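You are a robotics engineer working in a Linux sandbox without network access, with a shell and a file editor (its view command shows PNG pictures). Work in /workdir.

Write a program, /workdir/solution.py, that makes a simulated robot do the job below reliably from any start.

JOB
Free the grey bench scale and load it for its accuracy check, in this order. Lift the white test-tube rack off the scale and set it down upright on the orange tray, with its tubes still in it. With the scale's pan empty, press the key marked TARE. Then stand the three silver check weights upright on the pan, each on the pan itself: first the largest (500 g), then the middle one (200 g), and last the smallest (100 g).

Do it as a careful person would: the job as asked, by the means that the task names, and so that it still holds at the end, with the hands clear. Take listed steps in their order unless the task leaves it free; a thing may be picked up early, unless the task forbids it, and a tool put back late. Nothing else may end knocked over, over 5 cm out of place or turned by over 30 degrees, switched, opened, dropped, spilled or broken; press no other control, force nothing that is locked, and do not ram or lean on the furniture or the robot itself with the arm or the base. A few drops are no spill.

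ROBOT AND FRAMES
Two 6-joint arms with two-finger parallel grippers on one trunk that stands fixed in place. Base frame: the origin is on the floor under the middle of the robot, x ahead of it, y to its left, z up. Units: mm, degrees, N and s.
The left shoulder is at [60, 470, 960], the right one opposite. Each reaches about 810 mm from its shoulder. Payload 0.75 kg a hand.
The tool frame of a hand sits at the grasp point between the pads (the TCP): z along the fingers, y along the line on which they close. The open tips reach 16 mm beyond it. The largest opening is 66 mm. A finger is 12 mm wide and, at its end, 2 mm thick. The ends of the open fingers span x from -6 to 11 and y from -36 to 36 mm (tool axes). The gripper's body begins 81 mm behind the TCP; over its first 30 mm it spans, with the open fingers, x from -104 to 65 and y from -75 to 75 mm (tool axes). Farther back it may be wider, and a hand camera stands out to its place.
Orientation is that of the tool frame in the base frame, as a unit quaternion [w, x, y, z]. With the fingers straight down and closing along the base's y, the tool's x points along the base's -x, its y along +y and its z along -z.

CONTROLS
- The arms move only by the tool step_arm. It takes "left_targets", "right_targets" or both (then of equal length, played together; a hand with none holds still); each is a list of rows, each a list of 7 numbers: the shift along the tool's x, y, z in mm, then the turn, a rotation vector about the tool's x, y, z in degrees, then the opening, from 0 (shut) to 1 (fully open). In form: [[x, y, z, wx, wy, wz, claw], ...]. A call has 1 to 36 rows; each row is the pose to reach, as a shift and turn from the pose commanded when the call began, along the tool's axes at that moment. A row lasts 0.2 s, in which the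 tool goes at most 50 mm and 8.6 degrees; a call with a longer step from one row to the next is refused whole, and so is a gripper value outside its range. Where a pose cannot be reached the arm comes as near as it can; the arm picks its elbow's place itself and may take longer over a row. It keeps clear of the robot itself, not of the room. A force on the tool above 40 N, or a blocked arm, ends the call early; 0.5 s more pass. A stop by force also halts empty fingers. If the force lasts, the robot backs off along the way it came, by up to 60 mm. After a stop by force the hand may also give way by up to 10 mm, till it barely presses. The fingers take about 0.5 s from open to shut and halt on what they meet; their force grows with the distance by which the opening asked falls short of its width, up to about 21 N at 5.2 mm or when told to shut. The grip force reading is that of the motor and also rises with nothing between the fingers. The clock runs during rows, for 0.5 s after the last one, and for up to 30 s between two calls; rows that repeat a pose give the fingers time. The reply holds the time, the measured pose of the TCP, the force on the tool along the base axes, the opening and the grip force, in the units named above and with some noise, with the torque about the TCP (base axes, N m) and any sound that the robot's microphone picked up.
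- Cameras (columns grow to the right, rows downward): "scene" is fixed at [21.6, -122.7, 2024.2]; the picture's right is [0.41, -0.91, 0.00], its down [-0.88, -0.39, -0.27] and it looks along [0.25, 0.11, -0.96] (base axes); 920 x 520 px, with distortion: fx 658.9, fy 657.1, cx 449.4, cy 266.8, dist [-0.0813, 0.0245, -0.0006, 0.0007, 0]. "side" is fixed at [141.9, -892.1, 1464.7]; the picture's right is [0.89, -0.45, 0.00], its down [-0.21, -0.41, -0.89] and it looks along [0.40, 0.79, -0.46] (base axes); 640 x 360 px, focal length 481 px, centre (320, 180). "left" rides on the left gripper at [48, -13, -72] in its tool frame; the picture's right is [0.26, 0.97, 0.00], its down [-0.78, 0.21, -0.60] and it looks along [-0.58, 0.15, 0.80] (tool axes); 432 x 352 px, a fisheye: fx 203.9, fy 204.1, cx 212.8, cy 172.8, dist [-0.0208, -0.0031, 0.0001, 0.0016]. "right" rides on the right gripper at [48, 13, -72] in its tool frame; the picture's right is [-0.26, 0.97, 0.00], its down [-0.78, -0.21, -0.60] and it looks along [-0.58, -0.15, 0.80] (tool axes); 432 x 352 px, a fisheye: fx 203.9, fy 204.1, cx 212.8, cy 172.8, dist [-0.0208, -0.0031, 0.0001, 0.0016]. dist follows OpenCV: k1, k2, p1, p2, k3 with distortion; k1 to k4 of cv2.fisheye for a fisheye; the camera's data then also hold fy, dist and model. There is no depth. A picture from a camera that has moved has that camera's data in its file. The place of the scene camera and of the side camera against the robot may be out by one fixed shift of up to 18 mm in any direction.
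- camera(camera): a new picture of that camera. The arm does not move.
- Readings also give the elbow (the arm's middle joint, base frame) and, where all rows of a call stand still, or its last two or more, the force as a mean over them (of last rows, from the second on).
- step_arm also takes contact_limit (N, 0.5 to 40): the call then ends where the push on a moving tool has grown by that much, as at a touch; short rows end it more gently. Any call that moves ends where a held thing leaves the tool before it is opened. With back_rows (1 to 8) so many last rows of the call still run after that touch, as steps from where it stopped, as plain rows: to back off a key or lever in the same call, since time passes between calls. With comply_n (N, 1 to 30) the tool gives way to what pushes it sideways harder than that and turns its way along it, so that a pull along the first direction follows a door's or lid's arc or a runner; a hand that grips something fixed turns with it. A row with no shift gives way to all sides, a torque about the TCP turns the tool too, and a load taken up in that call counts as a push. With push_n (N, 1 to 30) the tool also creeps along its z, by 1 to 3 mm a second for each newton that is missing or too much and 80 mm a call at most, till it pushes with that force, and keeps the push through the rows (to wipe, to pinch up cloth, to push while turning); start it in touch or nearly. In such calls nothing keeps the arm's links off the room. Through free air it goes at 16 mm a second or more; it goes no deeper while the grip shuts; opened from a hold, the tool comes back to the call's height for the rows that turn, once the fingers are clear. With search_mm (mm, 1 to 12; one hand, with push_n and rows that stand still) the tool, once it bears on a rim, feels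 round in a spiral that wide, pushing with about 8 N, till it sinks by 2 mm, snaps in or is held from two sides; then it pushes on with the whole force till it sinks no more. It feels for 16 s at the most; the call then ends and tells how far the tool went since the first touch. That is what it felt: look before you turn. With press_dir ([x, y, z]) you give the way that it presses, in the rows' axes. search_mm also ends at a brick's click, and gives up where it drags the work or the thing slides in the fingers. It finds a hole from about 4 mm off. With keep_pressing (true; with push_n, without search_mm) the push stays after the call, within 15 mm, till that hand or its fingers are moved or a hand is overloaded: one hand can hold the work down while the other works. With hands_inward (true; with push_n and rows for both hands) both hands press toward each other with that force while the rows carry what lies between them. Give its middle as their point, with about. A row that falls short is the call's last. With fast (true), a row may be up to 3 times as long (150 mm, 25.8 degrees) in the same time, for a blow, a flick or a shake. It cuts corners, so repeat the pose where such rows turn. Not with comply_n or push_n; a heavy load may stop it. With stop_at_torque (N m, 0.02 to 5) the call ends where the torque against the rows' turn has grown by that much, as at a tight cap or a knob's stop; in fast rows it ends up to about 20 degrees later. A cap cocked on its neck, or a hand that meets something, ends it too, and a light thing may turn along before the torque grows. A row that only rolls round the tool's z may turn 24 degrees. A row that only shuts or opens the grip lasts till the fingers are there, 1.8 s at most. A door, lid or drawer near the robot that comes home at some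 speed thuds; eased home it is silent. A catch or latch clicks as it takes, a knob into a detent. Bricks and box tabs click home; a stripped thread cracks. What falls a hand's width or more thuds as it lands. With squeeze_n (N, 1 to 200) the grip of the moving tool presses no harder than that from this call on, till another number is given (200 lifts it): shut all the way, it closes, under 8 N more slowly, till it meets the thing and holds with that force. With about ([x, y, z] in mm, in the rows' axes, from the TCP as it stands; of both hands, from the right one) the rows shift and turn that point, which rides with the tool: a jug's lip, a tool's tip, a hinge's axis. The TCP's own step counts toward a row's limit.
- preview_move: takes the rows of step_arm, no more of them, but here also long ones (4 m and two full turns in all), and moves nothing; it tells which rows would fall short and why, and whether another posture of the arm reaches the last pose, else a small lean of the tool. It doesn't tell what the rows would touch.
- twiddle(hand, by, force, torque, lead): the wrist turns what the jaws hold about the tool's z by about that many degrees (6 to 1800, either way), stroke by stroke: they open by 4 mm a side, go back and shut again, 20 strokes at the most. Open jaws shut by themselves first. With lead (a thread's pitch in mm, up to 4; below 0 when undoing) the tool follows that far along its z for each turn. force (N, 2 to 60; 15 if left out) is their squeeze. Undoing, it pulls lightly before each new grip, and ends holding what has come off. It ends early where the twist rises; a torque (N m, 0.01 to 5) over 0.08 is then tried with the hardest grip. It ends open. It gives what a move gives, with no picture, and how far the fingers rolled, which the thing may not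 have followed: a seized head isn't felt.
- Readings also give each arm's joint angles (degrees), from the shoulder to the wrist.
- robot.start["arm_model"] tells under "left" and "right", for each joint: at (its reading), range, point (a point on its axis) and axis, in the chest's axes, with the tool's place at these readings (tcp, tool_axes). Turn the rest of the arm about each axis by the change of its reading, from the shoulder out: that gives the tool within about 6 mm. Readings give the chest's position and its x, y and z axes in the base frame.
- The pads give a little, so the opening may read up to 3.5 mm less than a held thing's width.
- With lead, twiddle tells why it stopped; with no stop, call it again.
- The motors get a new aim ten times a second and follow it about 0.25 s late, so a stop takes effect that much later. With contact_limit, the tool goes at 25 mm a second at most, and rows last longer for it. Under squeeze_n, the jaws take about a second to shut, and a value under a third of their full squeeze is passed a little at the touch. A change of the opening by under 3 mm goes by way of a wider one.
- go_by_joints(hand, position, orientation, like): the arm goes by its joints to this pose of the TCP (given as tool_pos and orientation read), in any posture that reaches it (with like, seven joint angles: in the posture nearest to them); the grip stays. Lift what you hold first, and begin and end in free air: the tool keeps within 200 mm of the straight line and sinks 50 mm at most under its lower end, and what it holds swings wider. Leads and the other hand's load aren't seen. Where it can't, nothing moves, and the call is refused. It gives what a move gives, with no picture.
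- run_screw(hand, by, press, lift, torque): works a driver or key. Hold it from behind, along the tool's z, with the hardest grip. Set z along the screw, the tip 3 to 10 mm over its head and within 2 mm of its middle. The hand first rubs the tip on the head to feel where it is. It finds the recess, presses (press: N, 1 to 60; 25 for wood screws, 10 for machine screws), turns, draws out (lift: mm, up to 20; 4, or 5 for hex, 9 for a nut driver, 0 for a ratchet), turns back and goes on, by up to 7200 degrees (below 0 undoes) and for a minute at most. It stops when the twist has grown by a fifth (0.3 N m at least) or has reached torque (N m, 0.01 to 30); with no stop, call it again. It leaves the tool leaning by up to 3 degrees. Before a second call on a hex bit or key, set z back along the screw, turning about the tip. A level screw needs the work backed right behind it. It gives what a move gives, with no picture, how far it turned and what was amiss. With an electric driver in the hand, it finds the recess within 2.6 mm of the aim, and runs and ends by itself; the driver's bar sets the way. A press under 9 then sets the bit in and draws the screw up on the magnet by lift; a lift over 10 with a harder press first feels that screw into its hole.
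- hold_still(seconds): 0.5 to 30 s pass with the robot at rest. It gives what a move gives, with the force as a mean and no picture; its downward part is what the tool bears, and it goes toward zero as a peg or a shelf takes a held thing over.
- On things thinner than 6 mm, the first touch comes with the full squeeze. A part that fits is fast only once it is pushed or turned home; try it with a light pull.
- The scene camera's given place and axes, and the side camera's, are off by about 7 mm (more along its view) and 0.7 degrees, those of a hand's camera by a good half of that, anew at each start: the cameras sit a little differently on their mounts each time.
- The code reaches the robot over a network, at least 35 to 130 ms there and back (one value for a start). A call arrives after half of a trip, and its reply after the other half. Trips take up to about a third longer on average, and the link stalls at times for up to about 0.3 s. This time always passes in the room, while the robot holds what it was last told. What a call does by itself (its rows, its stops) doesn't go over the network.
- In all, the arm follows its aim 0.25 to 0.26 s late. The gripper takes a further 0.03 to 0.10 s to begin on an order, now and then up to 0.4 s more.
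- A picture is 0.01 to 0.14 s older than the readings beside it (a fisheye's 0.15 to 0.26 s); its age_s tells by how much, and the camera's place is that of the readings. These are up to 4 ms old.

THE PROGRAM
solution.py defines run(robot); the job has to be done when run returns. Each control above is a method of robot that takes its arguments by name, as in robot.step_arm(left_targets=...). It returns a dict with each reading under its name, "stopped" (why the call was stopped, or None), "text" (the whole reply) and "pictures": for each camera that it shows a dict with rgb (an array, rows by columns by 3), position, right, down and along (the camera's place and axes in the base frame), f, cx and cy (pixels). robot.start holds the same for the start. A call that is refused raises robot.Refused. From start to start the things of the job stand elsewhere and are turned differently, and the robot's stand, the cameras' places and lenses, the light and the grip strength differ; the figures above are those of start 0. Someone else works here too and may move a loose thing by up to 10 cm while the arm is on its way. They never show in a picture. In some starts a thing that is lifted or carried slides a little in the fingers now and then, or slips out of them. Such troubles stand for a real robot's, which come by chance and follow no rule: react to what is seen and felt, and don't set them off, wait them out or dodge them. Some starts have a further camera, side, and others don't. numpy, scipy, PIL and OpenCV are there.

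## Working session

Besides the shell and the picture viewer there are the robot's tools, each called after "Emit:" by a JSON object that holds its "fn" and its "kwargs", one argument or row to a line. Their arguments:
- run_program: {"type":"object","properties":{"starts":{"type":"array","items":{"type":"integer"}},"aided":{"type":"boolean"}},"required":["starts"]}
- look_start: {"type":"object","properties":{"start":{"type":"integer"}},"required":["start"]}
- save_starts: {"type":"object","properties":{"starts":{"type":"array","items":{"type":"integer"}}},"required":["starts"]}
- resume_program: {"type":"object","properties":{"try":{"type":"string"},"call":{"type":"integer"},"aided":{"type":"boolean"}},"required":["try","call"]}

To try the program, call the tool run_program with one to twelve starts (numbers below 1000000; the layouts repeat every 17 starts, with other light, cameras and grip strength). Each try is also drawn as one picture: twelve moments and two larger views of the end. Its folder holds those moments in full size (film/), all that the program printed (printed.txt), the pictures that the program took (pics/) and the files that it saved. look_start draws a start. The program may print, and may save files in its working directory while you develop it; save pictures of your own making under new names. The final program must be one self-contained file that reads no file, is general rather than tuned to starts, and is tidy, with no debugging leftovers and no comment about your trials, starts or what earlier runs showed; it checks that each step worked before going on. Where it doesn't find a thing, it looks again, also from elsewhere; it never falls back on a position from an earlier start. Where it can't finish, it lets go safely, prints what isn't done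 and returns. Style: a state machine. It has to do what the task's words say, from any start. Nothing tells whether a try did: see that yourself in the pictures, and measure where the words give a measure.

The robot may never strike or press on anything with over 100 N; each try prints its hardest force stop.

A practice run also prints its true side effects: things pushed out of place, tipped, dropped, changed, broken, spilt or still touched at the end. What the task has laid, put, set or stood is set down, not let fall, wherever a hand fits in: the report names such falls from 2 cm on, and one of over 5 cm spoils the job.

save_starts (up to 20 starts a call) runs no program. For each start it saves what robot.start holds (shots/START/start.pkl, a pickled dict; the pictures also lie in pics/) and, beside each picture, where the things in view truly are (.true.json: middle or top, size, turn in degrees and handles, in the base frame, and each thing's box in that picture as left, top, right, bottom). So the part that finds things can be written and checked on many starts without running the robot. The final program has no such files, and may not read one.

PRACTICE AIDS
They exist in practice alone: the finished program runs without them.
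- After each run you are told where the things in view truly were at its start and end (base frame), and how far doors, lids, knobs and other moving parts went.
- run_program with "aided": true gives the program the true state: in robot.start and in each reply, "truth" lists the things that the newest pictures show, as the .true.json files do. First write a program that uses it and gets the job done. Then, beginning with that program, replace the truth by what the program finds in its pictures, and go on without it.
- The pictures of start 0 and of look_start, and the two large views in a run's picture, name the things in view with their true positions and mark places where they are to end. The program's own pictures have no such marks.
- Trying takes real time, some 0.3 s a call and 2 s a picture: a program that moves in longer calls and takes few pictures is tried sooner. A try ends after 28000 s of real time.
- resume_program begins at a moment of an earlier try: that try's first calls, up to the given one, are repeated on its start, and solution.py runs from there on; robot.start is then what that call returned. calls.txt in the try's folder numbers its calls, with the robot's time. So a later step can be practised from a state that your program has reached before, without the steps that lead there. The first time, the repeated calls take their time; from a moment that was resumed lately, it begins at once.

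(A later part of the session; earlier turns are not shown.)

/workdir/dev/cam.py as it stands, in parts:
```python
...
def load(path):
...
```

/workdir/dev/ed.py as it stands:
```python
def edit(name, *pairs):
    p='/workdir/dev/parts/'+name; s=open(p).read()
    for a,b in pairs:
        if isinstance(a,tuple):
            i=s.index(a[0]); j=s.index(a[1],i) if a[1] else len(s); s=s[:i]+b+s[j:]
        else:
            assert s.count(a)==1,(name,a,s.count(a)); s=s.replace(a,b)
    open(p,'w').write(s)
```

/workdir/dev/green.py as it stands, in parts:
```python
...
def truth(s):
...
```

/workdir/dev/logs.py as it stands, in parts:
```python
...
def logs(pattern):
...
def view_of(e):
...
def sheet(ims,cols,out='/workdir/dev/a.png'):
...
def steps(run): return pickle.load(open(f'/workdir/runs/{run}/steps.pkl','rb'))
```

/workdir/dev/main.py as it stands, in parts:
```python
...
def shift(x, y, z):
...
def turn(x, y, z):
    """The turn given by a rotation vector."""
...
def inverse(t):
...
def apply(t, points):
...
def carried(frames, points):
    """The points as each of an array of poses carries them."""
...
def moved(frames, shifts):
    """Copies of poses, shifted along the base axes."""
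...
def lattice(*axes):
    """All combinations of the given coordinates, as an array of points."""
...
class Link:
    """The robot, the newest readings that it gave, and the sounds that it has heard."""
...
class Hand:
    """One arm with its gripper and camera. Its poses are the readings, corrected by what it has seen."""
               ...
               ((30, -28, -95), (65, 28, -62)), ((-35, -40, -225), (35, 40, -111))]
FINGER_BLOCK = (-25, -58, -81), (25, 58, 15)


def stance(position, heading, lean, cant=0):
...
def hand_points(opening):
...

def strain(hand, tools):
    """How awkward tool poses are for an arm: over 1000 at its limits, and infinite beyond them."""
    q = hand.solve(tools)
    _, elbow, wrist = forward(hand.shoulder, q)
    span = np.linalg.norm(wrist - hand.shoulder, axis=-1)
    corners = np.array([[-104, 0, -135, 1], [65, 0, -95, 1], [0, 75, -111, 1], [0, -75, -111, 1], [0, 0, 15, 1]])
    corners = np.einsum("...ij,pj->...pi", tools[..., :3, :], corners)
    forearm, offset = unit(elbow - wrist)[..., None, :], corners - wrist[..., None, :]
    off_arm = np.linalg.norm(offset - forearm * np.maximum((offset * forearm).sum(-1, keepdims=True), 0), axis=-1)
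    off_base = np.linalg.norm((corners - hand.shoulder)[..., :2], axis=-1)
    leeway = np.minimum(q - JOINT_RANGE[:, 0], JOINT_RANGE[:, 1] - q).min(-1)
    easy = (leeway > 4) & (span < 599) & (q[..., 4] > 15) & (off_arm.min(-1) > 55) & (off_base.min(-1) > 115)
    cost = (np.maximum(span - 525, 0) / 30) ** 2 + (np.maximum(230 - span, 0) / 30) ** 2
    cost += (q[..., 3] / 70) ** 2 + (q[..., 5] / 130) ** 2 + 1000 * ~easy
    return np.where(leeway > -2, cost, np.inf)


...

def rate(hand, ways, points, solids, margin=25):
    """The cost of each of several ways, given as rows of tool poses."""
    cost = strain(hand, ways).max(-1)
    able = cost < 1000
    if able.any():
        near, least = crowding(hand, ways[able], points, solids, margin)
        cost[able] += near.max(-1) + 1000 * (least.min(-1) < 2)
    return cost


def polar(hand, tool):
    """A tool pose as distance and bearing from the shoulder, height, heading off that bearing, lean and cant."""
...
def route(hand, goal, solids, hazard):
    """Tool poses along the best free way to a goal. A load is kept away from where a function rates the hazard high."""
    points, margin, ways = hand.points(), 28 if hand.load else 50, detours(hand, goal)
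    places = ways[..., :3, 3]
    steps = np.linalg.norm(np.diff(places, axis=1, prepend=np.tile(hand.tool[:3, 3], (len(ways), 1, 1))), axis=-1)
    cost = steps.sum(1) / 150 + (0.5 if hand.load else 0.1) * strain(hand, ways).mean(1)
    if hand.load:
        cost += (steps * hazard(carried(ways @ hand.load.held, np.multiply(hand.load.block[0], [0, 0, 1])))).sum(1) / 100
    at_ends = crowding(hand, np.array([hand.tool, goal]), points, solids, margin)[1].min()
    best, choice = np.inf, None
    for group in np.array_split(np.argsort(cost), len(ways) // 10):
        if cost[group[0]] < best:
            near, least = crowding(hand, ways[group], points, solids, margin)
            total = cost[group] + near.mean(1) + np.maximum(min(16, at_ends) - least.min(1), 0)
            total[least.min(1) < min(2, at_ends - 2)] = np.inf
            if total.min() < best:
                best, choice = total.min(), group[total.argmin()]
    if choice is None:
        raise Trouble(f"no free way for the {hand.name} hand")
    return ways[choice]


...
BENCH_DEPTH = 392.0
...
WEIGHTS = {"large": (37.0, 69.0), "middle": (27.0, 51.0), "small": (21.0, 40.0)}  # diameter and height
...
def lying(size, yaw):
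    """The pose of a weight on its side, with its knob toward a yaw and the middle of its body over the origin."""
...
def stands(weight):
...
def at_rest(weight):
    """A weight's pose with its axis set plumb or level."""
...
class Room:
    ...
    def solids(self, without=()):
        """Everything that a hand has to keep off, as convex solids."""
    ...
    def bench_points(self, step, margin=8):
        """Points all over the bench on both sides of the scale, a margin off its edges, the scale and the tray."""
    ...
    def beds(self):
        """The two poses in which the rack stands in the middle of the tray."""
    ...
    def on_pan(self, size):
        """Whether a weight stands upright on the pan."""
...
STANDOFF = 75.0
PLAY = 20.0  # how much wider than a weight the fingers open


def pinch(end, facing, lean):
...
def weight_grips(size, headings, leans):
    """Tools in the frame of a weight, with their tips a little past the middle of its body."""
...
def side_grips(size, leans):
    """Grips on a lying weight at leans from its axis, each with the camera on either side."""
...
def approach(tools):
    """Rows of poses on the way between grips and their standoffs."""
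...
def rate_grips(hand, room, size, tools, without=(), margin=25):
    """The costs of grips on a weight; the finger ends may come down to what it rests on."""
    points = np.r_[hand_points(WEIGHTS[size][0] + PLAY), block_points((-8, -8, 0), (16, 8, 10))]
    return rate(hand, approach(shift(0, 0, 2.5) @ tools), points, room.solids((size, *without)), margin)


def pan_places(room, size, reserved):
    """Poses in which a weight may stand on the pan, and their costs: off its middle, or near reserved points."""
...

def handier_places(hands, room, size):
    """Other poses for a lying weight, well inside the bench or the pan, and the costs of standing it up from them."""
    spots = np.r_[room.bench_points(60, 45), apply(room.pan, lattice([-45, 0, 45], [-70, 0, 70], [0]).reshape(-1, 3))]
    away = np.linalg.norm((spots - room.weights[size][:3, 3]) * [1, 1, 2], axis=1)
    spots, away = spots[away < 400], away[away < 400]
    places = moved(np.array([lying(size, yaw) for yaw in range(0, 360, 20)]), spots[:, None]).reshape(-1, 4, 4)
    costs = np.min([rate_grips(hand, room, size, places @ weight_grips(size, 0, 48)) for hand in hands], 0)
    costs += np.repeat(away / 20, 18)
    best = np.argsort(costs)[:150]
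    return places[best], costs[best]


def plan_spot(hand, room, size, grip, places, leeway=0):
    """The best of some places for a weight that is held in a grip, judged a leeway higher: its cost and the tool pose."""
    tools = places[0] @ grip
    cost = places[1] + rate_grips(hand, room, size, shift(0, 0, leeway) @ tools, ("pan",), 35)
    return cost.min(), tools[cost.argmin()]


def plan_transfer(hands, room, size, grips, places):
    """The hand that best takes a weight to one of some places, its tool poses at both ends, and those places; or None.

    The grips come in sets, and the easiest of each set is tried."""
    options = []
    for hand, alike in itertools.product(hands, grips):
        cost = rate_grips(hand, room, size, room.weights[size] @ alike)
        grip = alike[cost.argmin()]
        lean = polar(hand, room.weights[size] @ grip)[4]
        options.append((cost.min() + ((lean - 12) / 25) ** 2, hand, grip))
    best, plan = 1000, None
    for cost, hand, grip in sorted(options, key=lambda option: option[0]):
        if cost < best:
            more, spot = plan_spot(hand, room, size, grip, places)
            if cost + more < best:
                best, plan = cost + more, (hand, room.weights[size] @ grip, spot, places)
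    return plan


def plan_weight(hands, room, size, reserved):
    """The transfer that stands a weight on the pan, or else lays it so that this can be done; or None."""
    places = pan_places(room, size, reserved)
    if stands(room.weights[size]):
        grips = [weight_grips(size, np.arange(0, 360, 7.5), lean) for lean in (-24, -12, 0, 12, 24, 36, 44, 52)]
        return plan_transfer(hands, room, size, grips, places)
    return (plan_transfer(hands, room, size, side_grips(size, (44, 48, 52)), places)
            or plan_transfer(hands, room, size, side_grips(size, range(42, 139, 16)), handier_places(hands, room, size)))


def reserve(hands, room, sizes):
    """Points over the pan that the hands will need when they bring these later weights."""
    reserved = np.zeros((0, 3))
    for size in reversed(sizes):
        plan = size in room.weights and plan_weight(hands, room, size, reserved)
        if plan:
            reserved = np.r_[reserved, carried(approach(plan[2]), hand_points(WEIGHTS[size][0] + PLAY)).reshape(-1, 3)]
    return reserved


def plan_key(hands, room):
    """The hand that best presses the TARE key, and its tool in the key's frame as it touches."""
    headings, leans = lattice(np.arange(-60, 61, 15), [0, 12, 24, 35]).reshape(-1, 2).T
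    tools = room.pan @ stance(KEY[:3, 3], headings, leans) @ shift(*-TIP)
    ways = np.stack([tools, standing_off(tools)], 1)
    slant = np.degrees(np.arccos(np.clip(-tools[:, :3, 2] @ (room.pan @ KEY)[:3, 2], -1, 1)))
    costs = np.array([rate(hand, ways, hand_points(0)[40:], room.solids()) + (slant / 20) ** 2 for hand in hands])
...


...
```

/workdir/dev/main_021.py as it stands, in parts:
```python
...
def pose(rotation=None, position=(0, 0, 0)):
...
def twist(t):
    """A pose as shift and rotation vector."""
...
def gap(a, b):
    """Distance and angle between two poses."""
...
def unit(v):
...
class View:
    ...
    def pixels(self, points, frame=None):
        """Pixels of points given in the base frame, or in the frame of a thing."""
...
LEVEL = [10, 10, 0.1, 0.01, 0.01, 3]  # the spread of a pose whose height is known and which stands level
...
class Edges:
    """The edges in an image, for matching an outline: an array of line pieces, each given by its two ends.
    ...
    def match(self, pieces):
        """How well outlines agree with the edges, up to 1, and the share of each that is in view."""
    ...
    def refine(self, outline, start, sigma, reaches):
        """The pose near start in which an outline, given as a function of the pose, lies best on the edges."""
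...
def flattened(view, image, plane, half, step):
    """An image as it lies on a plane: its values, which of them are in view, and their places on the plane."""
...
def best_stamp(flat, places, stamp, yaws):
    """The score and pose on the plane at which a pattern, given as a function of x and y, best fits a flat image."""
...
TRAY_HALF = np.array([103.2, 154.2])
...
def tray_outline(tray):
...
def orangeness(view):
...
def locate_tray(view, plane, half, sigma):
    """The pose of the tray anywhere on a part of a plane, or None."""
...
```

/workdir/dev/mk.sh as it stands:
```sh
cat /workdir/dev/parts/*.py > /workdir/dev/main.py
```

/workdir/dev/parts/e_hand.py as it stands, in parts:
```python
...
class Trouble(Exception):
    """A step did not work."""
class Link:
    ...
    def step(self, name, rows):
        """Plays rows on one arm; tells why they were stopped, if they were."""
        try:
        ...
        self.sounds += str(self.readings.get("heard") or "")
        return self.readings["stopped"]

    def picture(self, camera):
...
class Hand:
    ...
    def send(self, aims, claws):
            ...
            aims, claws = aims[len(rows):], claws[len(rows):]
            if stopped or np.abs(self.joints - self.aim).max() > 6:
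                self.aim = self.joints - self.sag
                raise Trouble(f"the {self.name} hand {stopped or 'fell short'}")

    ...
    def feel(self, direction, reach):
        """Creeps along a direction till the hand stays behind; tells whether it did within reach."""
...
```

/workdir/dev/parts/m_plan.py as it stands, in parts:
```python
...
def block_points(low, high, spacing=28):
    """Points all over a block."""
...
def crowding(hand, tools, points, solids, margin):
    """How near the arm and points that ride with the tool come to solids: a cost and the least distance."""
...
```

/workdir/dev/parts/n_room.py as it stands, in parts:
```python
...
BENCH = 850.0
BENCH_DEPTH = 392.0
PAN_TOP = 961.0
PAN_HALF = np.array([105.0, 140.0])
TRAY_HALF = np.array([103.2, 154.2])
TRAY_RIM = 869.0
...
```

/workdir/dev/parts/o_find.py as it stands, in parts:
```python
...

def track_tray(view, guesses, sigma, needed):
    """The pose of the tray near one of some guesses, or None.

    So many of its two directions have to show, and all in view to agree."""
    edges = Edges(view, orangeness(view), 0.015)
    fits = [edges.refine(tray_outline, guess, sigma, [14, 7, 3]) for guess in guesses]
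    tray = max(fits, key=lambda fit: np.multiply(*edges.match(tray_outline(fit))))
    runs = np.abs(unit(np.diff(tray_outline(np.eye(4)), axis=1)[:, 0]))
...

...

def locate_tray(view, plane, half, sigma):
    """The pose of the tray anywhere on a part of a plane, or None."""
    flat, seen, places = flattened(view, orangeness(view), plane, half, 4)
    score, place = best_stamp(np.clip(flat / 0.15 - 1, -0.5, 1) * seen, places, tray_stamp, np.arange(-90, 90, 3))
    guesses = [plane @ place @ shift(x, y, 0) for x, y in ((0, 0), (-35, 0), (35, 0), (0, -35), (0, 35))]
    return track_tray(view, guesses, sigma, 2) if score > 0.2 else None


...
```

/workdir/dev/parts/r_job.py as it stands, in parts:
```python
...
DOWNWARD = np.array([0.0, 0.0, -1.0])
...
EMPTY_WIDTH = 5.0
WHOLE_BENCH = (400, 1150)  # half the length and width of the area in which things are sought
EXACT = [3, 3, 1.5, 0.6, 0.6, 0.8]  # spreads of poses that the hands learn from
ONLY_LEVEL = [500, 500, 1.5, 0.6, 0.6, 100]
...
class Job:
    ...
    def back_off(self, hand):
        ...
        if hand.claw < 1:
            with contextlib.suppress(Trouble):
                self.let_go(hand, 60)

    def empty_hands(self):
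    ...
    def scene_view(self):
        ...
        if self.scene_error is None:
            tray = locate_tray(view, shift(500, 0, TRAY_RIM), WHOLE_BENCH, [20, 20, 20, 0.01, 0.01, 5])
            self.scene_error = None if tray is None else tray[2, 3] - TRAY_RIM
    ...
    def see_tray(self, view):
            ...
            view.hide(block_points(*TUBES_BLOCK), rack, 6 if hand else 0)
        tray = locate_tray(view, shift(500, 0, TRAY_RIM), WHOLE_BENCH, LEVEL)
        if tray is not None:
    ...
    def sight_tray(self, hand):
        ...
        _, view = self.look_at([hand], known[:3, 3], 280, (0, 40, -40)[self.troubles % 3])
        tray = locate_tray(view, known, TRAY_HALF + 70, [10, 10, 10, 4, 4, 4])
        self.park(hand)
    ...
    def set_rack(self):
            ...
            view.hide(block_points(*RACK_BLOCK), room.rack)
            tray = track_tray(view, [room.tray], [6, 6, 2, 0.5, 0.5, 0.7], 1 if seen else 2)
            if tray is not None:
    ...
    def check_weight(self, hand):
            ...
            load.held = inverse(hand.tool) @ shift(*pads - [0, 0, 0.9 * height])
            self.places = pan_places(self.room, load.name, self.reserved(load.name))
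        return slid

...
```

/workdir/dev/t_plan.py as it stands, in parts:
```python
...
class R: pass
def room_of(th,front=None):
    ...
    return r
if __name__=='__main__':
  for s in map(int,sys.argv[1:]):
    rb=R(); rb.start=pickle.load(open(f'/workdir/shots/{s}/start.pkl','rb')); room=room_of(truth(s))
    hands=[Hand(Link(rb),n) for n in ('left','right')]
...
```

```bash
cd /workdir/dev
python - <<'E'
from ed import edit
edit('m_plan.py',
('''FINGER_BLOCK = (-25, -58, -81), (25, 58, 15)
''','''FINGER_BLOCK = (-25, -58, -81), (25, 58, 15)
EASY_SPANS = {"large": 515, "middle": 560, "small": 570}  # from shoulder to wrist; beyond, friction reads as a collision
'''),
('''def strain(hand, tools):
    """How awkward tool poses are for an arm: over 1000 at its limits, and infinite beyond them."""''',
'''def strain(hand, tools, load=None):
    """How awkward tool poses are for an arm with a named load: over 1000 at its limits, and infinite beyond them."""'''),
('''    cost += (q[..., 3] / 70) ** 2 + (q[..., 5] / 130) ** 2 + 1000 * ~easy
''','''    cost += (np.maximum(span - EASY_SPANS.get(load, np.inf), 0) / 8) ** 2
    cost += (q[..., 3] / 70) ** 2 + (q[..., 5] / 130) ** 2 + 1000 * ~easy
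'''),
('''def rate(hand, ways, points, solids, margin=25):
    """The cost of each of several ways, given as rows of tool poses."""
    cost = strain(hand, ways).max(-1)''','''def rate(hand, ways, points, solids, margin=25, load=None):
    """The cost of each of several ways, given as rows of tool poses."""
    cost = strain(hand, ways, load).max(-1)'''),
('''    cost = steps.sum(1) / 150 + (0.5 if hand.load else 0.1) * strain(hand, ways).mean(1)
''','''    cost = steps.sum(1) / 150 + (0.5 if hand.load else 0.1) * strain(hand, ways, hand.load and hand.load.name).mean(1)
'''))
edit('p_moves.py',
('room.solids((size, *without)), margin)','room.solids((size, *without)), margin, size)'),
(('def handier_places(','def plan_spot('),'''def handier_places(hands, room, size, on_pan):
    """Other poses for a weight, well inside the bench or the pan, and the costs of getting it from there to its places."""
    weight, grip, spots = room.weights[size], weight_grips(size, 0, 48), room.bench_points(60, 45)
    if not stands(weight):
        spots = np.r_[spots, apply(room.pan, lattice([-45, 0, 45], [-70, 0, 70], [0]).reshape(-1, 3))]
    away = np.linalg.norm((spots - weight[:3, 3]) * [1, 1, 2], axis=1)
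    attitudes = np.array([turn(0, 0, yaw) if stands(weight) else lying(size, yaw) for yaw in range(0, 360, 20)])
    places = moved(attitudes, spots[away < 400, None])
    costs = np.min([rate_grips(hand, room, size, places @ grip) + plan_spot(hand, room, size, grip, on_pan)[0]
                    for hand in hands], 0)
    if stands(weight):
        costs[:] = costs.min(1, keepdims=True)
    costs = (costs + away[away < 400, None] / 30).ravel()
    best = np.argsort(costs)[:180]
    return places.reshape(-1, 4, 4)[best], costs[best]


'''),
(('def plan_transfer(','def plan_key('),'''def plan_transfer(hands, room, size, grips, places):
    """The cost and the best way of taking a weight to one of some places: a hand, its tool poses at both ends, the places.

    The grips come in sets, and the easiest of each set is tried."""
    options = []
    for hand, alike in itertools.product(hands, grips):
        cost = rate_grips(hand, room, size, room.weights[size] @ alike)
        grip = alike[cost.argmin()]
        lean = polar(hand, room.weights[size] @ grip)[4]
        options.append((cost.min() + ((lean - 12) / 25) ** 2, hand, grip))
    best, plan = 1000, None
    for cost, hand, grip in sorted(options, key=lambda option: option[0]):
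        if cost < best:
            more, spot = plan_spot(hand, room, size, grip, places)
            if cost + more < best:
                best, plan = cost + more, (hand, room.weights[size] @ grip, spot, places)
    return best, plan


def plan_weight(hands, room, size, reserved, direct=False):
    """The transfer that stands a weight on the pan or, if that is too hard, gives it a handier pose; or None."""
    places = pan_places(room, size, reserved)
    if stands(room.weights[size]):
        grips = others = [weight_grips(size, np.arange(0, 360, 7.5), lean) for lean in (-24, -12, 0, 12, 24, 36, 44, 52)]
    else:
        grips, others = side_grips(size, (44, 48, 52)), side_grips(size, range(42, 139, 16))
    cost, plan = plan_transfer(hands, room, size, grips, places)
    if direct or cost < 2 * DETOUR_COST:
        return plan
    other_cost, other_plan = plan_transfer(hands, room, size, others, handier_places(hands, room, size, places))
    return other_plan if plan is None or other_cost + DETOUR_COST < cost else plan


def reserve(hands, room, sizes):
    """Points over the pan that the hands will need when they bring these later weights."""
    reserved = np.zeros((0, 3))
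    for size in reversed(sizes):
        plan = size in room.weights and plan_weight(hands, room, size, reserved, direct=True)
        if plan:
            reserved = np.r_[reserved, carried(approach(plan[2]), hand_points(WEIGHTS[size][0] + PLAY)).reshape(-1, 3)]
    return reserved


'''),
('''PLAY = 20.0  # how much wider than a weight the fingers open
''','''PLAY = 20.0  # how much wider than a weight the fingers open
DETOUR_COST = 6.0  # of setting a weight down on its way
'''))
E
sh mk.sh; cat > t_plan2.py <<'E'
from t_plan import *
import main
from multiprocessing import Pool
def span(h,t): return np.linalg.norm(t[:3,3]-200*t[:3,2]-h.shoulder)
def setup(s):
    rb=R(); rb.start=pickle.load(open(f'/workdir/shots/{s}/start.pkl','rb')); room=room_of(truth(s))
    hands=[Hand(Link(rb),n) for n in ('left','right')]; room.rack=room.beds()[0]; return hands,room
def do(hands,room,size):
    out=[]; C=[]; pt=main.plan_transfer
    def p2(*a): r=pt(*a); C.append(round(r[0],1)); return r
    for k in range(3):
        res=reserve(hands,room,list(WEIGHTS)[list(WEIGHTS).index(size)+1:])
        main.plan_transfer=p2; C.clear(); plan=plan_weight(hands,room,size,res); main.plan_transfer=pt
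        if plan is None: out.append('NONE'); break
        h,t,p,_=plan; room.weights[size]=at_rest(p@inverse(t)@room.weights[size])
        out.append(f"{h.name[0]} {[float(c) for c in C]} L{polar(h,t)[4]:.0f} s{span(h,t):.0f}/{span(h,p):.0f} ->{(room.weights[size]-room.pan)[:2,3]}")
        if room.on_pan(size): break
    return size[0]+': '+' THEN '.join(out)
def one(s):
    hands,room=setup(s); t0=time.time()
    return f"{s} "+' | '.join(do(hands,room,size) for size in WEIGHTS)+f' {time.time()-t0:.0f}s'
if __name__=='__main__':
    with Pool(2) as p:
        for r in p.map(one,range(17)): print(r)
E
python t_plan2.py | sed 's/  */ /g'
```

```text
0 l: r [4.8] L24 s407/509 ->[-60. 90.] | m: r [1.5] L24 s482/465 ->[ 20. -90.] | s: r [2.3] L24 s546/477 ->[-20. 0.] 5s
1 l: r [119.2, 120.0] L36 s227/480 ->[20. 90.] | m: r [24.2, 33.9] L52 s417/389 ->[-60. 90.] | s: r [3.4] L36 s546/424 ->[20. -0.] 8s
2 l: r [1.3] L12 s331/450 ->[ 20. -90.] | m: r [0.9] L12 s375/508 ->[20. 45.] | s: r [1.4] L24 s523/386 ->[-60. 0.] 5s
3 l: r [32.9, 37.2] L12 s418/425 ->[ 20. -90.] | m: r [0.5] L12 s433/460 ->[20. 45.] | s: r [2.6] L24 s484/341 ->[-60. -0.] 9s
4 l: r [1.2] L12 s490/467 ->[ 20. -90.] | m: r [3.2] L44 s460/401 ->[20. 90.] | s: r [7.7] L12 s531/449 ->[-20. -0.] 4s
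5 l: r [7.3] L12 s232/405 ->[ 20. -90.] | m: r [0.5] L12 s394/464 ->[20. 45.] | s: r [5.3] L36 s545/302 ->[-60. 0.] 6s
6 l: r [4.3] L44 s374/501 ->[20. 90.] | m: r [2.0] L24 s410/524 ->[-60. 90.] | s: r [4.3] L36 s560/472 ->[20. 0.] 4s
7 l: r [32.5, 35.9] L12 s460/479 ->[ 20. -90.] | m: r [3.2] L44 s458/433 ->[20. 90.] | s: r [1.3] L24 s533/432 ->[-20. -0.] 6s
8 l: r [1.7] L36 s329/502 ->[20. 45.] | m: r [0.6] L12 s515/507 ->[-20. -45.] | s: l [4.7] L36 s292/549 ->[-60. 90.] 3s
9 l: r [2.0] L36 s428/489 ->[-60. 90.] | m: r [1.2] L24 s458/502 ->[ 20. -90.] | s: r [4.4] L44 s550/436 ->[-20. -0.] 4s
10 l: l [8.1] L12 s338/467 ->[ 20. -90.] | m: l [24.1, 33.0] L52 s536/334 ->[20. 45.] | s: l [1.8] L24 s432/354 ->[-60. -0.] 5s
11 l: r [120.1, 121.3] L36 s235/506 ->[-20. 90.] | m: r [15.6, 21.3] L36 s463/526 ->[-60. 90.] | s: r [3.8] L36 s556/476 ->[20. -0.] 8s
12 l: r [14.2, 17.9] L12 s363/478 ->[-60. 90.] | m: r [2.3] L36 s364/335 ->[ 20. -90.] | s: r [1.8] L24 s524/401 ->[-20. 0.] 7s
13 l: l [7.2] L52 s524/448 ->[ 20. -45.] | m: r [5.6] L52 s519/544 ->[-60. -90.] | s: l [1.0] L12 s260/510 ->[-20. 45.] 3s
14 l: r [0.4] L24 s277/508 ->[20. 0.] | m: r [0.5] L12 s375/494 ->[-60. -0.] | s: l [5.9] L44 s353/537 ->[-60. 90.] 3s
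15 l: r [22.8, 5.7] L12 s509/465 ->[-137. -260.] THEN l [2.7] L36 s513/498 ->[ 20. -90.] | m: r [5.9] L52 s524/536 ->[-60. -90.] | s: l [0.8] L12 s275/504 ->[-20. -0.] 6s
16 l: r [1.6] L36 s325/490 ->[20. 45.] | m: r [1.1] L24 s465/451 ->[-20. -45.] | s: l [2.5] L24 s336/538 ->[-60. 90.] 3s
```

```bash
cd /workdir/dev; python - <<'E'
from ed import edit
edit('m_plan.py',
('''    cost += (np.maximum(span - EASY_SPANS.get(load, np.inf), 0) / 8) ** 2
''','''    stretch = np.maximum(span, np.linalg.norm(tools[..., :3, 3] - hand.shoulder, axis=-1) - 125)
    cost += (np.maximum(stretch - EASY_STRETCH.get(load, np.inf), 0) / 8) ** 2
'''),
('''EASY_SPANS = {"large": 515, "middle": 560, "small": 570}  # from shoulder to wrist; beyond, friction reads as a collision
''','''EASY_STRETCH = {"large": 515, "middle": 560, "small": 570}  # beyond it, a loaded arm's friction reads as a collision
'''))
E
sh mk.sh; python t_plan2.py | sed 's/  */ /g' | grep -E "^(6|10|13|15) "; cat > t_plan3.py <<'E'
from t_plan2 import *
for s in (1,3,7,11):
    hands,room=setup(s); size='large'
    res=reserve(hands,room,['middle','small']); h,t,p,pl=plan_weight(hands,room,size,res,True)
    pts=np.r_[hand_points(WEIGHTS[size][0] + PLAY), block_points((-8, -8, 0), (16, 8, 10))]
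    print(s,(room.weights[size]-room.pan)[:2,3],polar(h,t),rate_grips(hand:=h,room,size,t[None]),[ (n,np.round(crowding(h,approach(shift(0,0,2.5)@t),pts,[S],25)[1]).tolist()) for n,S in zip('bench frame box scale pan tray rack m s'.split(),room.solids((size,))) if crowding(h,approach(t),pts,[S],25)[0].max()>1], pl[1].min(),rate_grips(h,room,size,p[None],('pan',),35))
E
python t_plan3.py
```

```text
6 l: r [4.3] L44 s374/501 ->[20. 90.] | m: r [2.0] L24 s410/524 ->[-60. 90.] | s: r [4.3] L36 s560/472 ->[20. 0.] 4s
10 l: l [8.1] L12 s338/467 ->[ 20. -90.] | m: l [24.1, 33.0] L52 s536/334 ->[20. 45.] | s: l [1.8] L24 s432/354 ->[-60. -0.] 5s
13 l: r [25.6, 5.4] L12 s480/466 ->[-157. -260.] THEN l [1.8] L36 s513/500 ->[ 20. -45.] | m: r [5.6] L52 s519/544 ->[-60. -90.] | s: l [1.0] L12 s260/510 ->[-20. 45.] 5s
15 l: r [22.8, 5.7] L12 s509/465 ->[-137. -260.] THEN l [2.7] L36 s513/498 ->[ 20. -90.] | m: r [5.9] L52 s524/536 ->[-60. -90.] | s: l [0.8] L12 s275/504 ->[-20. -0.] 5s
1 [ -69. -315.] [299.  -2. 887.  32.  36.   0.] [1.] [] 117.0217637329959 [0.]
3 [  43. -215.] [419.  -8. 887.  61.  12.   0.] [0.] [] 32.52462476405942 [0.]
7 [  60. -276.] [485.  -7. 887.  -1.  12.   0.] [0.] [] 32.52462476405902 [0.]
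11 [-158. -268.] [269.  15. 887. -52.  36.   0.] [1.] [] 117.9088472327355 [0.]
```

```bash
cd /workdir/dev; python - <<'E'
from logs import *
for f in sorted(glob.glob('/workdir/runs/*/steps.pkl')):
    for s in pickle.load(open(f,'rb')):
        for l in s['text'].split('\n'):
            if ('short' in l or 'would meet' in l or 'longer' in l or 'blocked' in l) : print(f.split('/')[-2],s['n'],s['stopped'],'|',l[:300])
print(s.keys())
E
grep -h "short" ../runs/0{0,1}*/printed.txt | cut -c1-250 | head
```

```text
014_start4 7 None | left hand out of reach, approached as far as the arm can: row 10 (row 10: joint 5 at its end (1 is at the shoulder); short by 8.0 mm and 0.0 degrees)
014_start4 10 None | left hand out of reach, approached as far as the arm can: row 9 (row 9: joint 5 at its end (1 is at the shoulder); short by 16.0 mm and 2.0 degrees)
014_start4 15 None | left hand out of reach, approached as far as the arm can: row 3 (row 3: joint 5 at its end (1 is at the shoulder); short by 9.0 mm and 2.0 degrees)
014_start4 48 None | left hand out of reach, approached as far as the arm can: row 2 (row 2: joint 5 at its end (1 is at the shoulder); short by 6.0 mm and 1.0 degrees)
014_start4 54 None | left hand out of reach, approached as far as the arm can: row 4 (row 4: joint 5 at its end (1 is at the shoulder); short by 11.0 mm and 3.0 degrees)
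014_start4 57 None | left hand out of reach, approached as far as the arm can: row 3 (row 3: joint 5 at its end (1 is at the shoulder); short by 6.0 mm and 2.0 degrees)
014_start4 62 None | left hand out of reach, approached as far as the arm can: row 4 (row 4: joint 5 at its end (1 is at the shoulder); short by 5.0 mm and 1.0 degrees)
014_start4 66 None | left hand out of reach, approached as far as the arm can: row 9 (row 9: joint 5 at its end (1 is at the shoulder); short by 10.0 mm and 1.0 degrees)
dict_keys(['n', 'state', 'stopped', 'text', 'clock', 'left_tool_pos', 'left_orientation', 'left_force', 'left_mean force', 'left_moment', 'left_grip_width', 'left_finger_force', 'left_joint angles', 'left_elbow', 'right_tool_pos', 'right_orientation', 'right_force', 'right_mean force', 'right_moment', 'right_grip_width', 'right_finger_force', 'right_joint angles', 'right_elbow', "left joints allow a turn about the tool's z of", 'chest position', 'chest axes'])
dict_keys(['stopped', 'text', 'right hand would fall short', 'truth', 'pictures']) right hand would fall short: row 1 (row 1: joint 5 at its end (1 is at the shoulder); short by 205.0 mm and 0.0 degrees; no clear posture reaches the last pose from he
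   ! right hand out of reach, approached as far as the arm can: row 8 (row 8: the arm would meet the other arm; short by 9.0 mm and 0.0 degrees)
   ! right hand out of reach, approached as far as the arm can: row 2 (row 2: the arm would meet the other arm; short by 4.0 mm and 0.0 degrees)
   ! right hand out of reach, approached as far as the arm can: row 2 (row 2: the arm would meet the other arm; short by 5.0 mm and 0.0 degrees)
   ! right hand out of reach, approached as far as the arm can: row 2 (row 2: the arm would meet the other arm; short by 5.0 mm and 0.0 degrees)
   ! right hand out of reach, approached as far as the arm can: row 2 (row 2: the arm would meet the other arm; short by 5.0 mm and 0.0 degrees)
   ! right hand out of reach, approached as far as the arm can: row 2 (row 2: the arm would meet the other arm; short by 5.0 mm and 0.0 degrees)
   ! left hand out of reach, approached as far as the arm can: row 34 (row 34: joint 5 at its end (1 is at the shoulder); short by 7.0 mm and 0.0 degrees)
```

```bash
cd /workdir/dev; python - <<'E'
from ed import edit
edit('e_hand.py',
('''        """Plays rows on one arm; tells why they were stopped, if they were."""''','''        """Plays rows on one arm; tells why they ended early, if they did."""'''),
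('''        return self.readings["stopped"]
''','''        return "fell short" if "out of reach" in self.readings["text"] else self.readings["stopped"]
'''),
('''            if stopped or np.abs(self.joints - self.aim).max() > 6:
                self.aim = self.joints - self.sag
                raise Trouble(f"the {self.name} hand {stopped or 'fell short'}")''','''            if stopped or np.abs(self.joints - self.aim - self.sag).max() > 8:
                self.aim = self.joints - self.sag
                raise Trouble(f"the {self.name} hand {stopped or 'stayed behind'}")'''))
edit('r_job.py',
('''                with contextlib.suppress(Trouble):
                    hand.feel(DOWNWARD, 240)
''','''                for _ in range(2):  # a joint that sticks may pass for the first touch
                    with contextlib.suppress(Trouble):
                        hand.feel(DOWNWARD, 240)
'''),
('''            self.places = pan_places(self.room, load.name, self.reserved(load.name))
''','''            if not stands(self.places[0][0]):
                self.places = pan_places(self.room, load.name, self.reserved(load.name))
'''))
E
sh mk.sh; cat > t_plan4.py <<'E'
from t_plan2 import *
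def one(s):
    hands,room=setup(s); rng=np.random.default_rng(s); out=[]
    for size in WEIGHTS:
        w0=room.weights[size]; d=WEIGHTS[size][0]; free=room.bench_points(4,d/2+3)
        dist=np.linalg.norm((free-w0[:3,3])[:,:2],axis=1); free=free[(dist>40)&(dist<100)]
        for o in room.weights:
            if o!=size: free=free[np.linalg.norm((free-room.weights[o][:3,3])[:,:2],axis=1)>d/2+WEIGHTS[o][0]/2+3]
        for p in free[rng.choice(len(free),10)]:
            room.weights[size]=shift(*p); keep=dict(room.weights)
            C=[]; pt=main.plan_transfer
            def p2(*a): r=pt(*a); C.append(round(float(r[0]),1)); return r
            main.plan_transfer=p2; plan=plan_weight(hands,room,size,np.zeros((0,3))); main.plan_transfer=pt
            least=None
            if plan: least=round(float(crowding(plan[0],approach(plan[1]),hand_points(d+PLAY),room.solids((size,'bench')),25)[1].min()))
            out.append((s,size,(p-room.pan[:3,3])[:2].round().tolist(),round(room.front+BENCH_DEPTH-p[0]),C,least))
        room.weights[size]=w0; do(hands,room,size)
    return out
with Pool(2) as p: R_=sum(p.map(one,range(17),1),[])
pickle.dump(R_,open('feas.pkl','wb'))
print(len(R_),'none',sum(r[5] is None for r in R_),'tight',sum(r[5] is not None and r[5]<7 for r in R_))
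for r in R_:
    if r[5] is None or r[5]<7: print(r)
E
time python t_plan4.py
```

```text
510 none 6 tight 16
(0, 'middle', [186.0, -196.0], 24, [20.7, 30.2], 4)
(0, 'small', [-128.0, 196.0], 338, [10.4], 6)
(0, 'small', [-84.0, 220.0], 294, [11.6], 4)
(1, 'small', [-132.0, 188.0], 342, [15.6, 10.6], 3)
(4, 'large', [148.0, -180.0], 62, [17.3, 23.2], 5)
(4, 'large', [148.0, -192.0], 62, [13.0, 18.5], 4)
(4, 'large', [156.0, -180.0], 54, [18.1, 24.0], 5)
(4, 'large', [156.0, -208.0], 54, [1000.0, 1000.0], None)
(4, 'small', [24.0, 164.0], 186, [1000.0, 1000.0], None)
(5, 'small', [36.0, 292.0], 174, [25.3, 40.1], 2)
(6, 'small', [-104.0, 184.0], 314, [43.6, 37.3], 2)
(6, 'small', [-108.0, 176.0], 318, [47.7, 38.1], 3)
(7, 'small', [-68.0, 356.0], 278, [23.0, 18.0], 2)
(9, 'small', [-136.0, 188.0], 346, [15.6, 12.0], 5)
(9, 'small', [-92.0, 184.0], 302, [1000.0, 50.0], 1)
(10, 'middle', [162.0, -132.0], 48, [1000.0, 1000.0], None)
(10, 'middle', [138.0, -164.0], 72, [1000.0, 1000.0], None)
(10, 'middle', [186.0, -84.0], 24, [1000.0, 1000.0], None)
(11, 'middle', [190.0, -336.0], 20, [16.7, 25.9], 6)
(13, 'middle', [50.0, -164.0], 80, [30.1, 40.5], 3)
(13, 'middle', [98.0, -164.0], 32, [1000.0, 1000.0], None)
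(15, 'large', [-96.0, -240.0], 306, [10.7], 3)
real	4m6.666s
user	7m47.649s
sys	0m4.062s
```

```bash
cd /workdir/dev; cat > t_plan5.py <<'E'
from t_plan2 import *
cases=[r for r in pickle.load(open('feas.pkl','rb')) if r[5] is None]+[(10,'middle',[162,-122])]
def one(c):
    s,size,xy=c[:3]; hands,room=setup(s); room.weights[size]=W=shift(*(room.pan[:2,3]+xy),BENCH); d,h=WEIGHTS[size]; out=[]
    for up in (0,.15,.3):
      for play in (20,10):
        best=(-99,)
        for hand in hands:
          for lean in range(-24,72,4):
            T=shift(0,0,up*h)@W@weight_grips(size,np.arange(0,360,5),lean)
            ways=approach(shift(0,0,2.5)@T); st=strain(hand,ways).max(-1); ok=st<1000
            if ok.any():
                least=crowding(hand,ways[ok],hand_points(d+play),room.solids((size,)),25)[1].min(-1)
                best=max(best,(round(float(least.max()),1),lean,int(np.flatnonzero(ok)[least.argmax()]*5)))
        out.append(best)
    return c[:3],out
with Pool(2) as p:
    for r in p.map(one,cases): print(r)
E
time python t_plan5.py
```

```text
((4, 'large', [156.0, -208.0]), [(1.8, -12, 225), (3.4, -12, 165), (5.2, 36, 60), (6.4, 32, 55), (7.8, 52, 65), (8.8, 44, 60)])
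((4, 'small', [24.0, 164.0]), [(-1.2, -24, 120), (1.3, 36, 305), (-0.8, -24, 120), (1.3, 36, 305), (-0.8, -24, 120), (1.7, -24, 120)])
((10, 'middle', [162.0, -132.0]), [(-5.1, 68, 65), (-3.0, 64, 65), (-3.0, -8, 180), (-0.6, 68, 65), (-2.6, -8, 180), (-0.6, 68, 65)])
((10, 'middle', [138.0, -164.0]), [(0.3, -24, 245), (3.6, 56, 55), (5.1, -4, 145), (3.8, -4, 140), (6.5, -4, 150), (4.6, -4, 150)])
((10, 'middle', [186.0, -84.0]), [(-14.5, -24, 220), (-13.9, 40, 50), (-14.0, -24, 215), (-12.1, 40, 50), (-12.5, -20, 185), (-12.3, 40, 50)])
((13, 'middle', [98.0, -164.0]), [(-1.9, 64, 60), (0.6, 64, 60), (-1.8, 68, 60), (0.7, 68, 60), (-1.8, 68, 60), (0.7, 68, 60)])
((10, 'middle', [162, -122]), [(-7.7, 36, 65), (-3.8, 40, 65), (-3.0, -8, 180), (-3.0, -8, 180), (-2.6, -8, 180), (-2.6, -8, 180)])
real	0m36.887s
user	0m48.200s
sys	0m1.224s
```

```bash
cd /workdir/dev; cat > t_64b.py <<'E'
from logs import *
import main_021 as old
L=[e for e in logs('022_start64') if e['n']<=22]
ims=[]
for e in L:
    if e['hand'] and e['tag']=='take_rack':
        v=view_of(e); known=e['room']['tray']
        t=locate_tray(v, known, TRAY_HALF + 70, [10, 10, 10, 4, 4, 4]); t0=old.locate_tray(v, known, TRAY_HALF + 70, [10, 10, 10, 4, 4, 4])
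        flat, seen, places = flattened(v, orangeness(v), known, TRAY_HALF+70, 4)
        score, place = best_stamp(np.clip(flat / 0.15 - 1, -0.5, 1) * seen, places, tray_stamp, np.arange(-90, 90, 3))
        print(e['n'],score,twist(place),[None if x is None else twist(inverse(known)@x) for x in (t,t0)])
        im=cv2.resize(e['pic']['rgb'][:,:,::-1],None,fx=1.4,fy=1.4)
        for T,c in ((known,(255,0,0)),(known@place,(0,255,0)),(t,(0,0,255))):
            if T is not None:
                for p in v.pixels(tray_outline(T)).reshape(-1,2): cv2.circle(im,(int(p[0]*1.4),int(p[1]*1.4)),1,c,-1)
        ims.append(im)
sheet(ims,3)
E
python t_64b.py
```

```text
6 0.3517545 [ 54.8 -32.2   0.    0.    0.    3. ] [array([ 79. , -43.2,   8.4,   0.5,  12.8,   5.5]), None]
12 0.3550588 [ 54.8 -32.2   0.    0.    0.    3. ] [array([ 79.8, -40.7,   6.7,  -0.4,  12.8,   4.3]), array([ 56.5, -32.8,   2. ,  -1.4,   1.1,   2.4])]
19 0.39749488 [-13.2 -24.2   0.    0.    0.    0. ] [array([-10.5, -17.4,  -1.9,  -4.3,  -1. ,  -1.1]), array([-10.5, -17.6,  -1.9,  -4.3,  -1. ,  -1.1])]
```

View /workdir/dev/a.png

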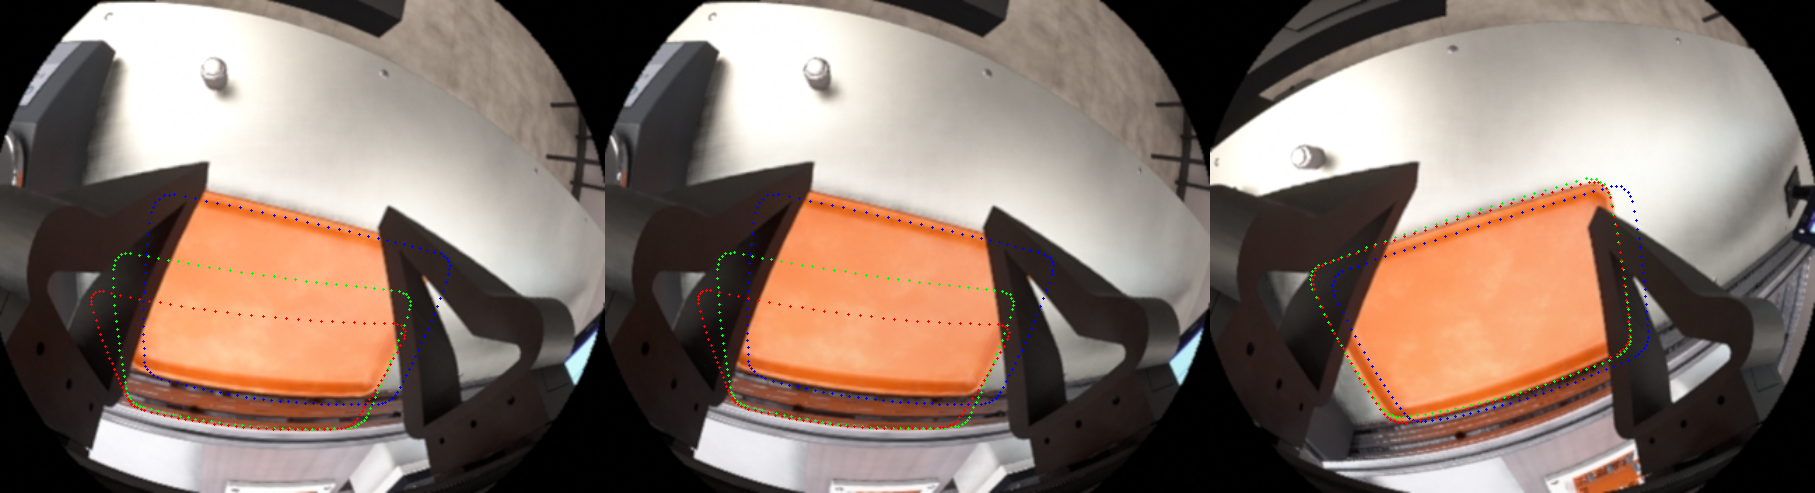

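```bash
cd /workdir/dev; python - <<'E'
from ed import edit
edit('o_find.py',('''def track_tray(view, guesses, sigma, needed):
    """The pose of the tray near one of some guesses, or None.

    So many of its two directions have to show, and all in view to agree."""
    edges = Edges(view, orangeness(view), 0.015)
    fits = [edges.refine(tray_outline, guess, sigma, [14, 7, 3]) for guess in guesses]
''','''def track_tray(view, guess, offsets, sigma, needed=2):
    """The pose of the tray near a guess, tried at some offsets each way, or None.

    So many of its two directions have to show, and all in view to agree."""
    edges = Edges(view, orangeness(view), 0.015)
    fits = [edges.refine(tray_outline, guess @ shift(x, y, 0), sigma, [14, 7, 3]) for x in offsets for y in offsets]
'''),
('''    guesses = [plane @ place @ shift(x, y, 0) for x, y in ((0, 0), (-35, 0), (35, 0), (0, -35), (0, 35))]
    return track_tray(view, guesses, sigma, 2) if score > 0.2 else None
''','''    return track_tray(view, plane @ place, (0, -40, 40) if view.fisheye else [0], sigma) if score > 0.2 else None
'''),
('''def locate_tray(view, plane, half, sigma):
    """The pose of the tray anywhere on a part of a plane, or None."""
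    flat, seen, places = flattened(view, orangeness(view), plane, half, 4)
''','''def locate_tray(view, sigma):
    """The pose of the tray anywhere on the bench, or None."""
    plane = shift(500, 0, TRAY_RIM)
    flat, seen, places = flattened(view, orangeness(view), plane, WHOLE_BENCH, 4)
'''))
edit('n_room.py',('''BENCH_DEPTH = 392.0
''','''BENCH_DEPTH = 392.0
WHOLE_BENCH = (400, 1150)  # half the length and width of the area in which things are sought
'''))
edit('r_job.py',('track_tray(view, [room.tray], [6','track_tray(view, room.tray, [0], [6'),
('''WHOLE_BENCH = (400, 1150)  # half the length and width of the area in which things are sought
''',''),
('locate_tray(view, shift(500, 0, TRAY_RIM), WHOLE_BENCH, [20, 20, 20, 0.01, 0.01, 5])','locate_tray(view, [20, 20, 20, 0.01, 0.01, 5])'),
('locate_tray(view, shift(500, 0, TRAY_RIM), WHOLE_BENCH, LEVEL)','locate_tray(view, LEVEL)'),
('locate_tray(view, known, TRAY_HALF + 70, [10, 10, 10, 4, 4, 4])','track_tray(view, known, (0, -22, 22), [10, 10, 10, 4, 4, 4])'))
E
sh mk.sh; cat > t_ty4.py <<'E'
from logs import *
import main_021 as old, time
from multiprocessing import Pool
def f(run):
    out=[]; L=list(logs(run))
    for e,nx in zip(L,L[1:]):
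        R=e['room']
        if R['tray'] is None or R['pan'] is None: continue
        known=R['tray']
        if e['hand'] and e['tag']=='take_rack' and not e['load']:
            v=view_of(e)
            if unit(known[:3,3]-v.pose[:3,3])@unit(apply(e['tool'],[0,0,-40])-v.pose[:3,3])<.99: continue
            a=old.locate_tray(v,known,TRAY_HALF+70,[10,10,10,4,4,4]); b=track_tray(v,known,(0,-22,22),[10,10,10,4,4,4])
            g=lambda t:None if t is None else np.round(twist(inverse(known)@t))
            ed=Edges(v, orangeness(v), 0.015); m=lambda t:None if t is None else np.round(np.array(ed.match(tray_outline(t)))*100)
            out.append((e['run'],e['n'],'same' if a is not None and b is not None and gap(a,b)[0]<3 and gap(a,b)[1]<.8 else (g(a),m(a)),g(b),m(b)))
    return out
runs=[p.split('/')[-1] for p in sorted(glob.glob('/workdir/runs/02[012]_*'))]
with Pool(2) as p:
    R=sum(p.map(f,runs),[])
for r in R: print(*r)
E
time python t_ty4.py | sed 's/  */ /g;s/array//g'
```

```text
020_start36 6 same [ 10. -16. 1. -1. -2. 2.] [71. 81.]
020_start37 5 same [26. -7. -3. -2. 0. 1.] [68. 62.]
020_start38 6 same [ 1. 4. 2. 2. 0. -1.] [68. 62.]
020_start39 5 same [-15. 12. -5. 4. 6. 4.] [75. 75.]
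020_start40 6 same [ 9. -2. 3. 0. -1. 2.] [76. 68.]
020_start40 11 same [ 4. -1. 1. -0. -1. 3.] [76. 55.]
020_start44 5 same [ 3. 11. -1. 3. -3. -1.] [76. 59.]
020_start47 5 same [ 12. -13. -7. -5. -2. -2.] [72. 63.]
020_start49 5 same [ 7. -8. -5. -2. 2. -5.] [80. 56.]
021_start44 6 (([ 2., 12., 3., 3., -2., -1.]), ([76., 57.])) [ 3. 11. -1. 3. -3. -1.] [76. 58.]
021_start50 7 same [-9. 6. 1. 1. 0. -2.] [72. 67.]
021_start51 6 same [-24. -2. -4. 1. 4. 0.] [74. 75.]
021_start52 6 same [-12. -20. -3. -3. -1. 3.] [75. 51.]
021_start53 6 (None, None) [20. 0. 0. -2. -1. 2.] [68. 79.]
021_start53 11 same [16. -0. -2. -1. -5. 2.] [61. 73.]
021_start54 7 same [ 10. -19. 1. -1. -1. 1.] [77. 70.]
021_start55 7 same [-10. 23. -0. 1. 1. -1.] [72. 60.]
021_start56 6 same [-6. 14. -7. 3. 6. 3.] [74. 76.]
021_start57 7 same [-10. -3. 4. 0. -1. 2.] [78. 67.]
021_start58 6 same [-2. 8. -8. 1. 0. -1.] [71. 64.]
021_start59 7 same [-23. 1. -1. -2. 3. 1.] [77. 60.]
021_start60 6 same [-19. -3. 0. -0. 0. -1.] [75. 60.]
022_start52 6 same [-12. -20. -4. -3. -1. 3.] [75. 50.]
022_start53 6 (None, None) [21. 1. -0. -2. -0. 2.] [68. 79.]
022_start55 7 same [-10. 23. 0. 1. 1. -0.] [72. 60.]
022_start59 7 same [-24. 1. -1. -2. 3. 0.] [77. 61.]
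022_start61 6 same [-4. 30. -1. 3. -3. -0.] [76. 64.]
022_start62 7 same [-25. -24. -4. -6. 3. -1.] [73. 72.]
022_start63 7 same [-30. 5. -3. -3. 4. -3.] [78. 61.]
022_start64 6 (None, None) [ -7. -19. -6. -5. -4. -1.] [69. 51.]
022_start64 12 (([ 57., -33., 2., -1., 1., 2.]), ([36., 65.])) [ -8. -22. -1. -4. -1. -2.] [72. 51.]
022_start64 19 same [-11. -18. -2. -4. -1. -1.] [73. 61.]
022_start65 7 same [12. 19. 2. 6. 0. 3.] [73. 73.]
022_start66 6 (([ 18., -30., -2., -2., 2., -5.]), ([80., 52.])) [ 19. -28. -6. -2. 0. -5.] [80. 53.]
022_start67 6 same [-1. 6. 5. 0. 2. -2.] [69. 52.]
022_start68 6 same [-12. 7. -2. 1. 4. 0.] [74. 78.]
real	0m46.934s
user	0m56.413s
sys	0m3.828s
```

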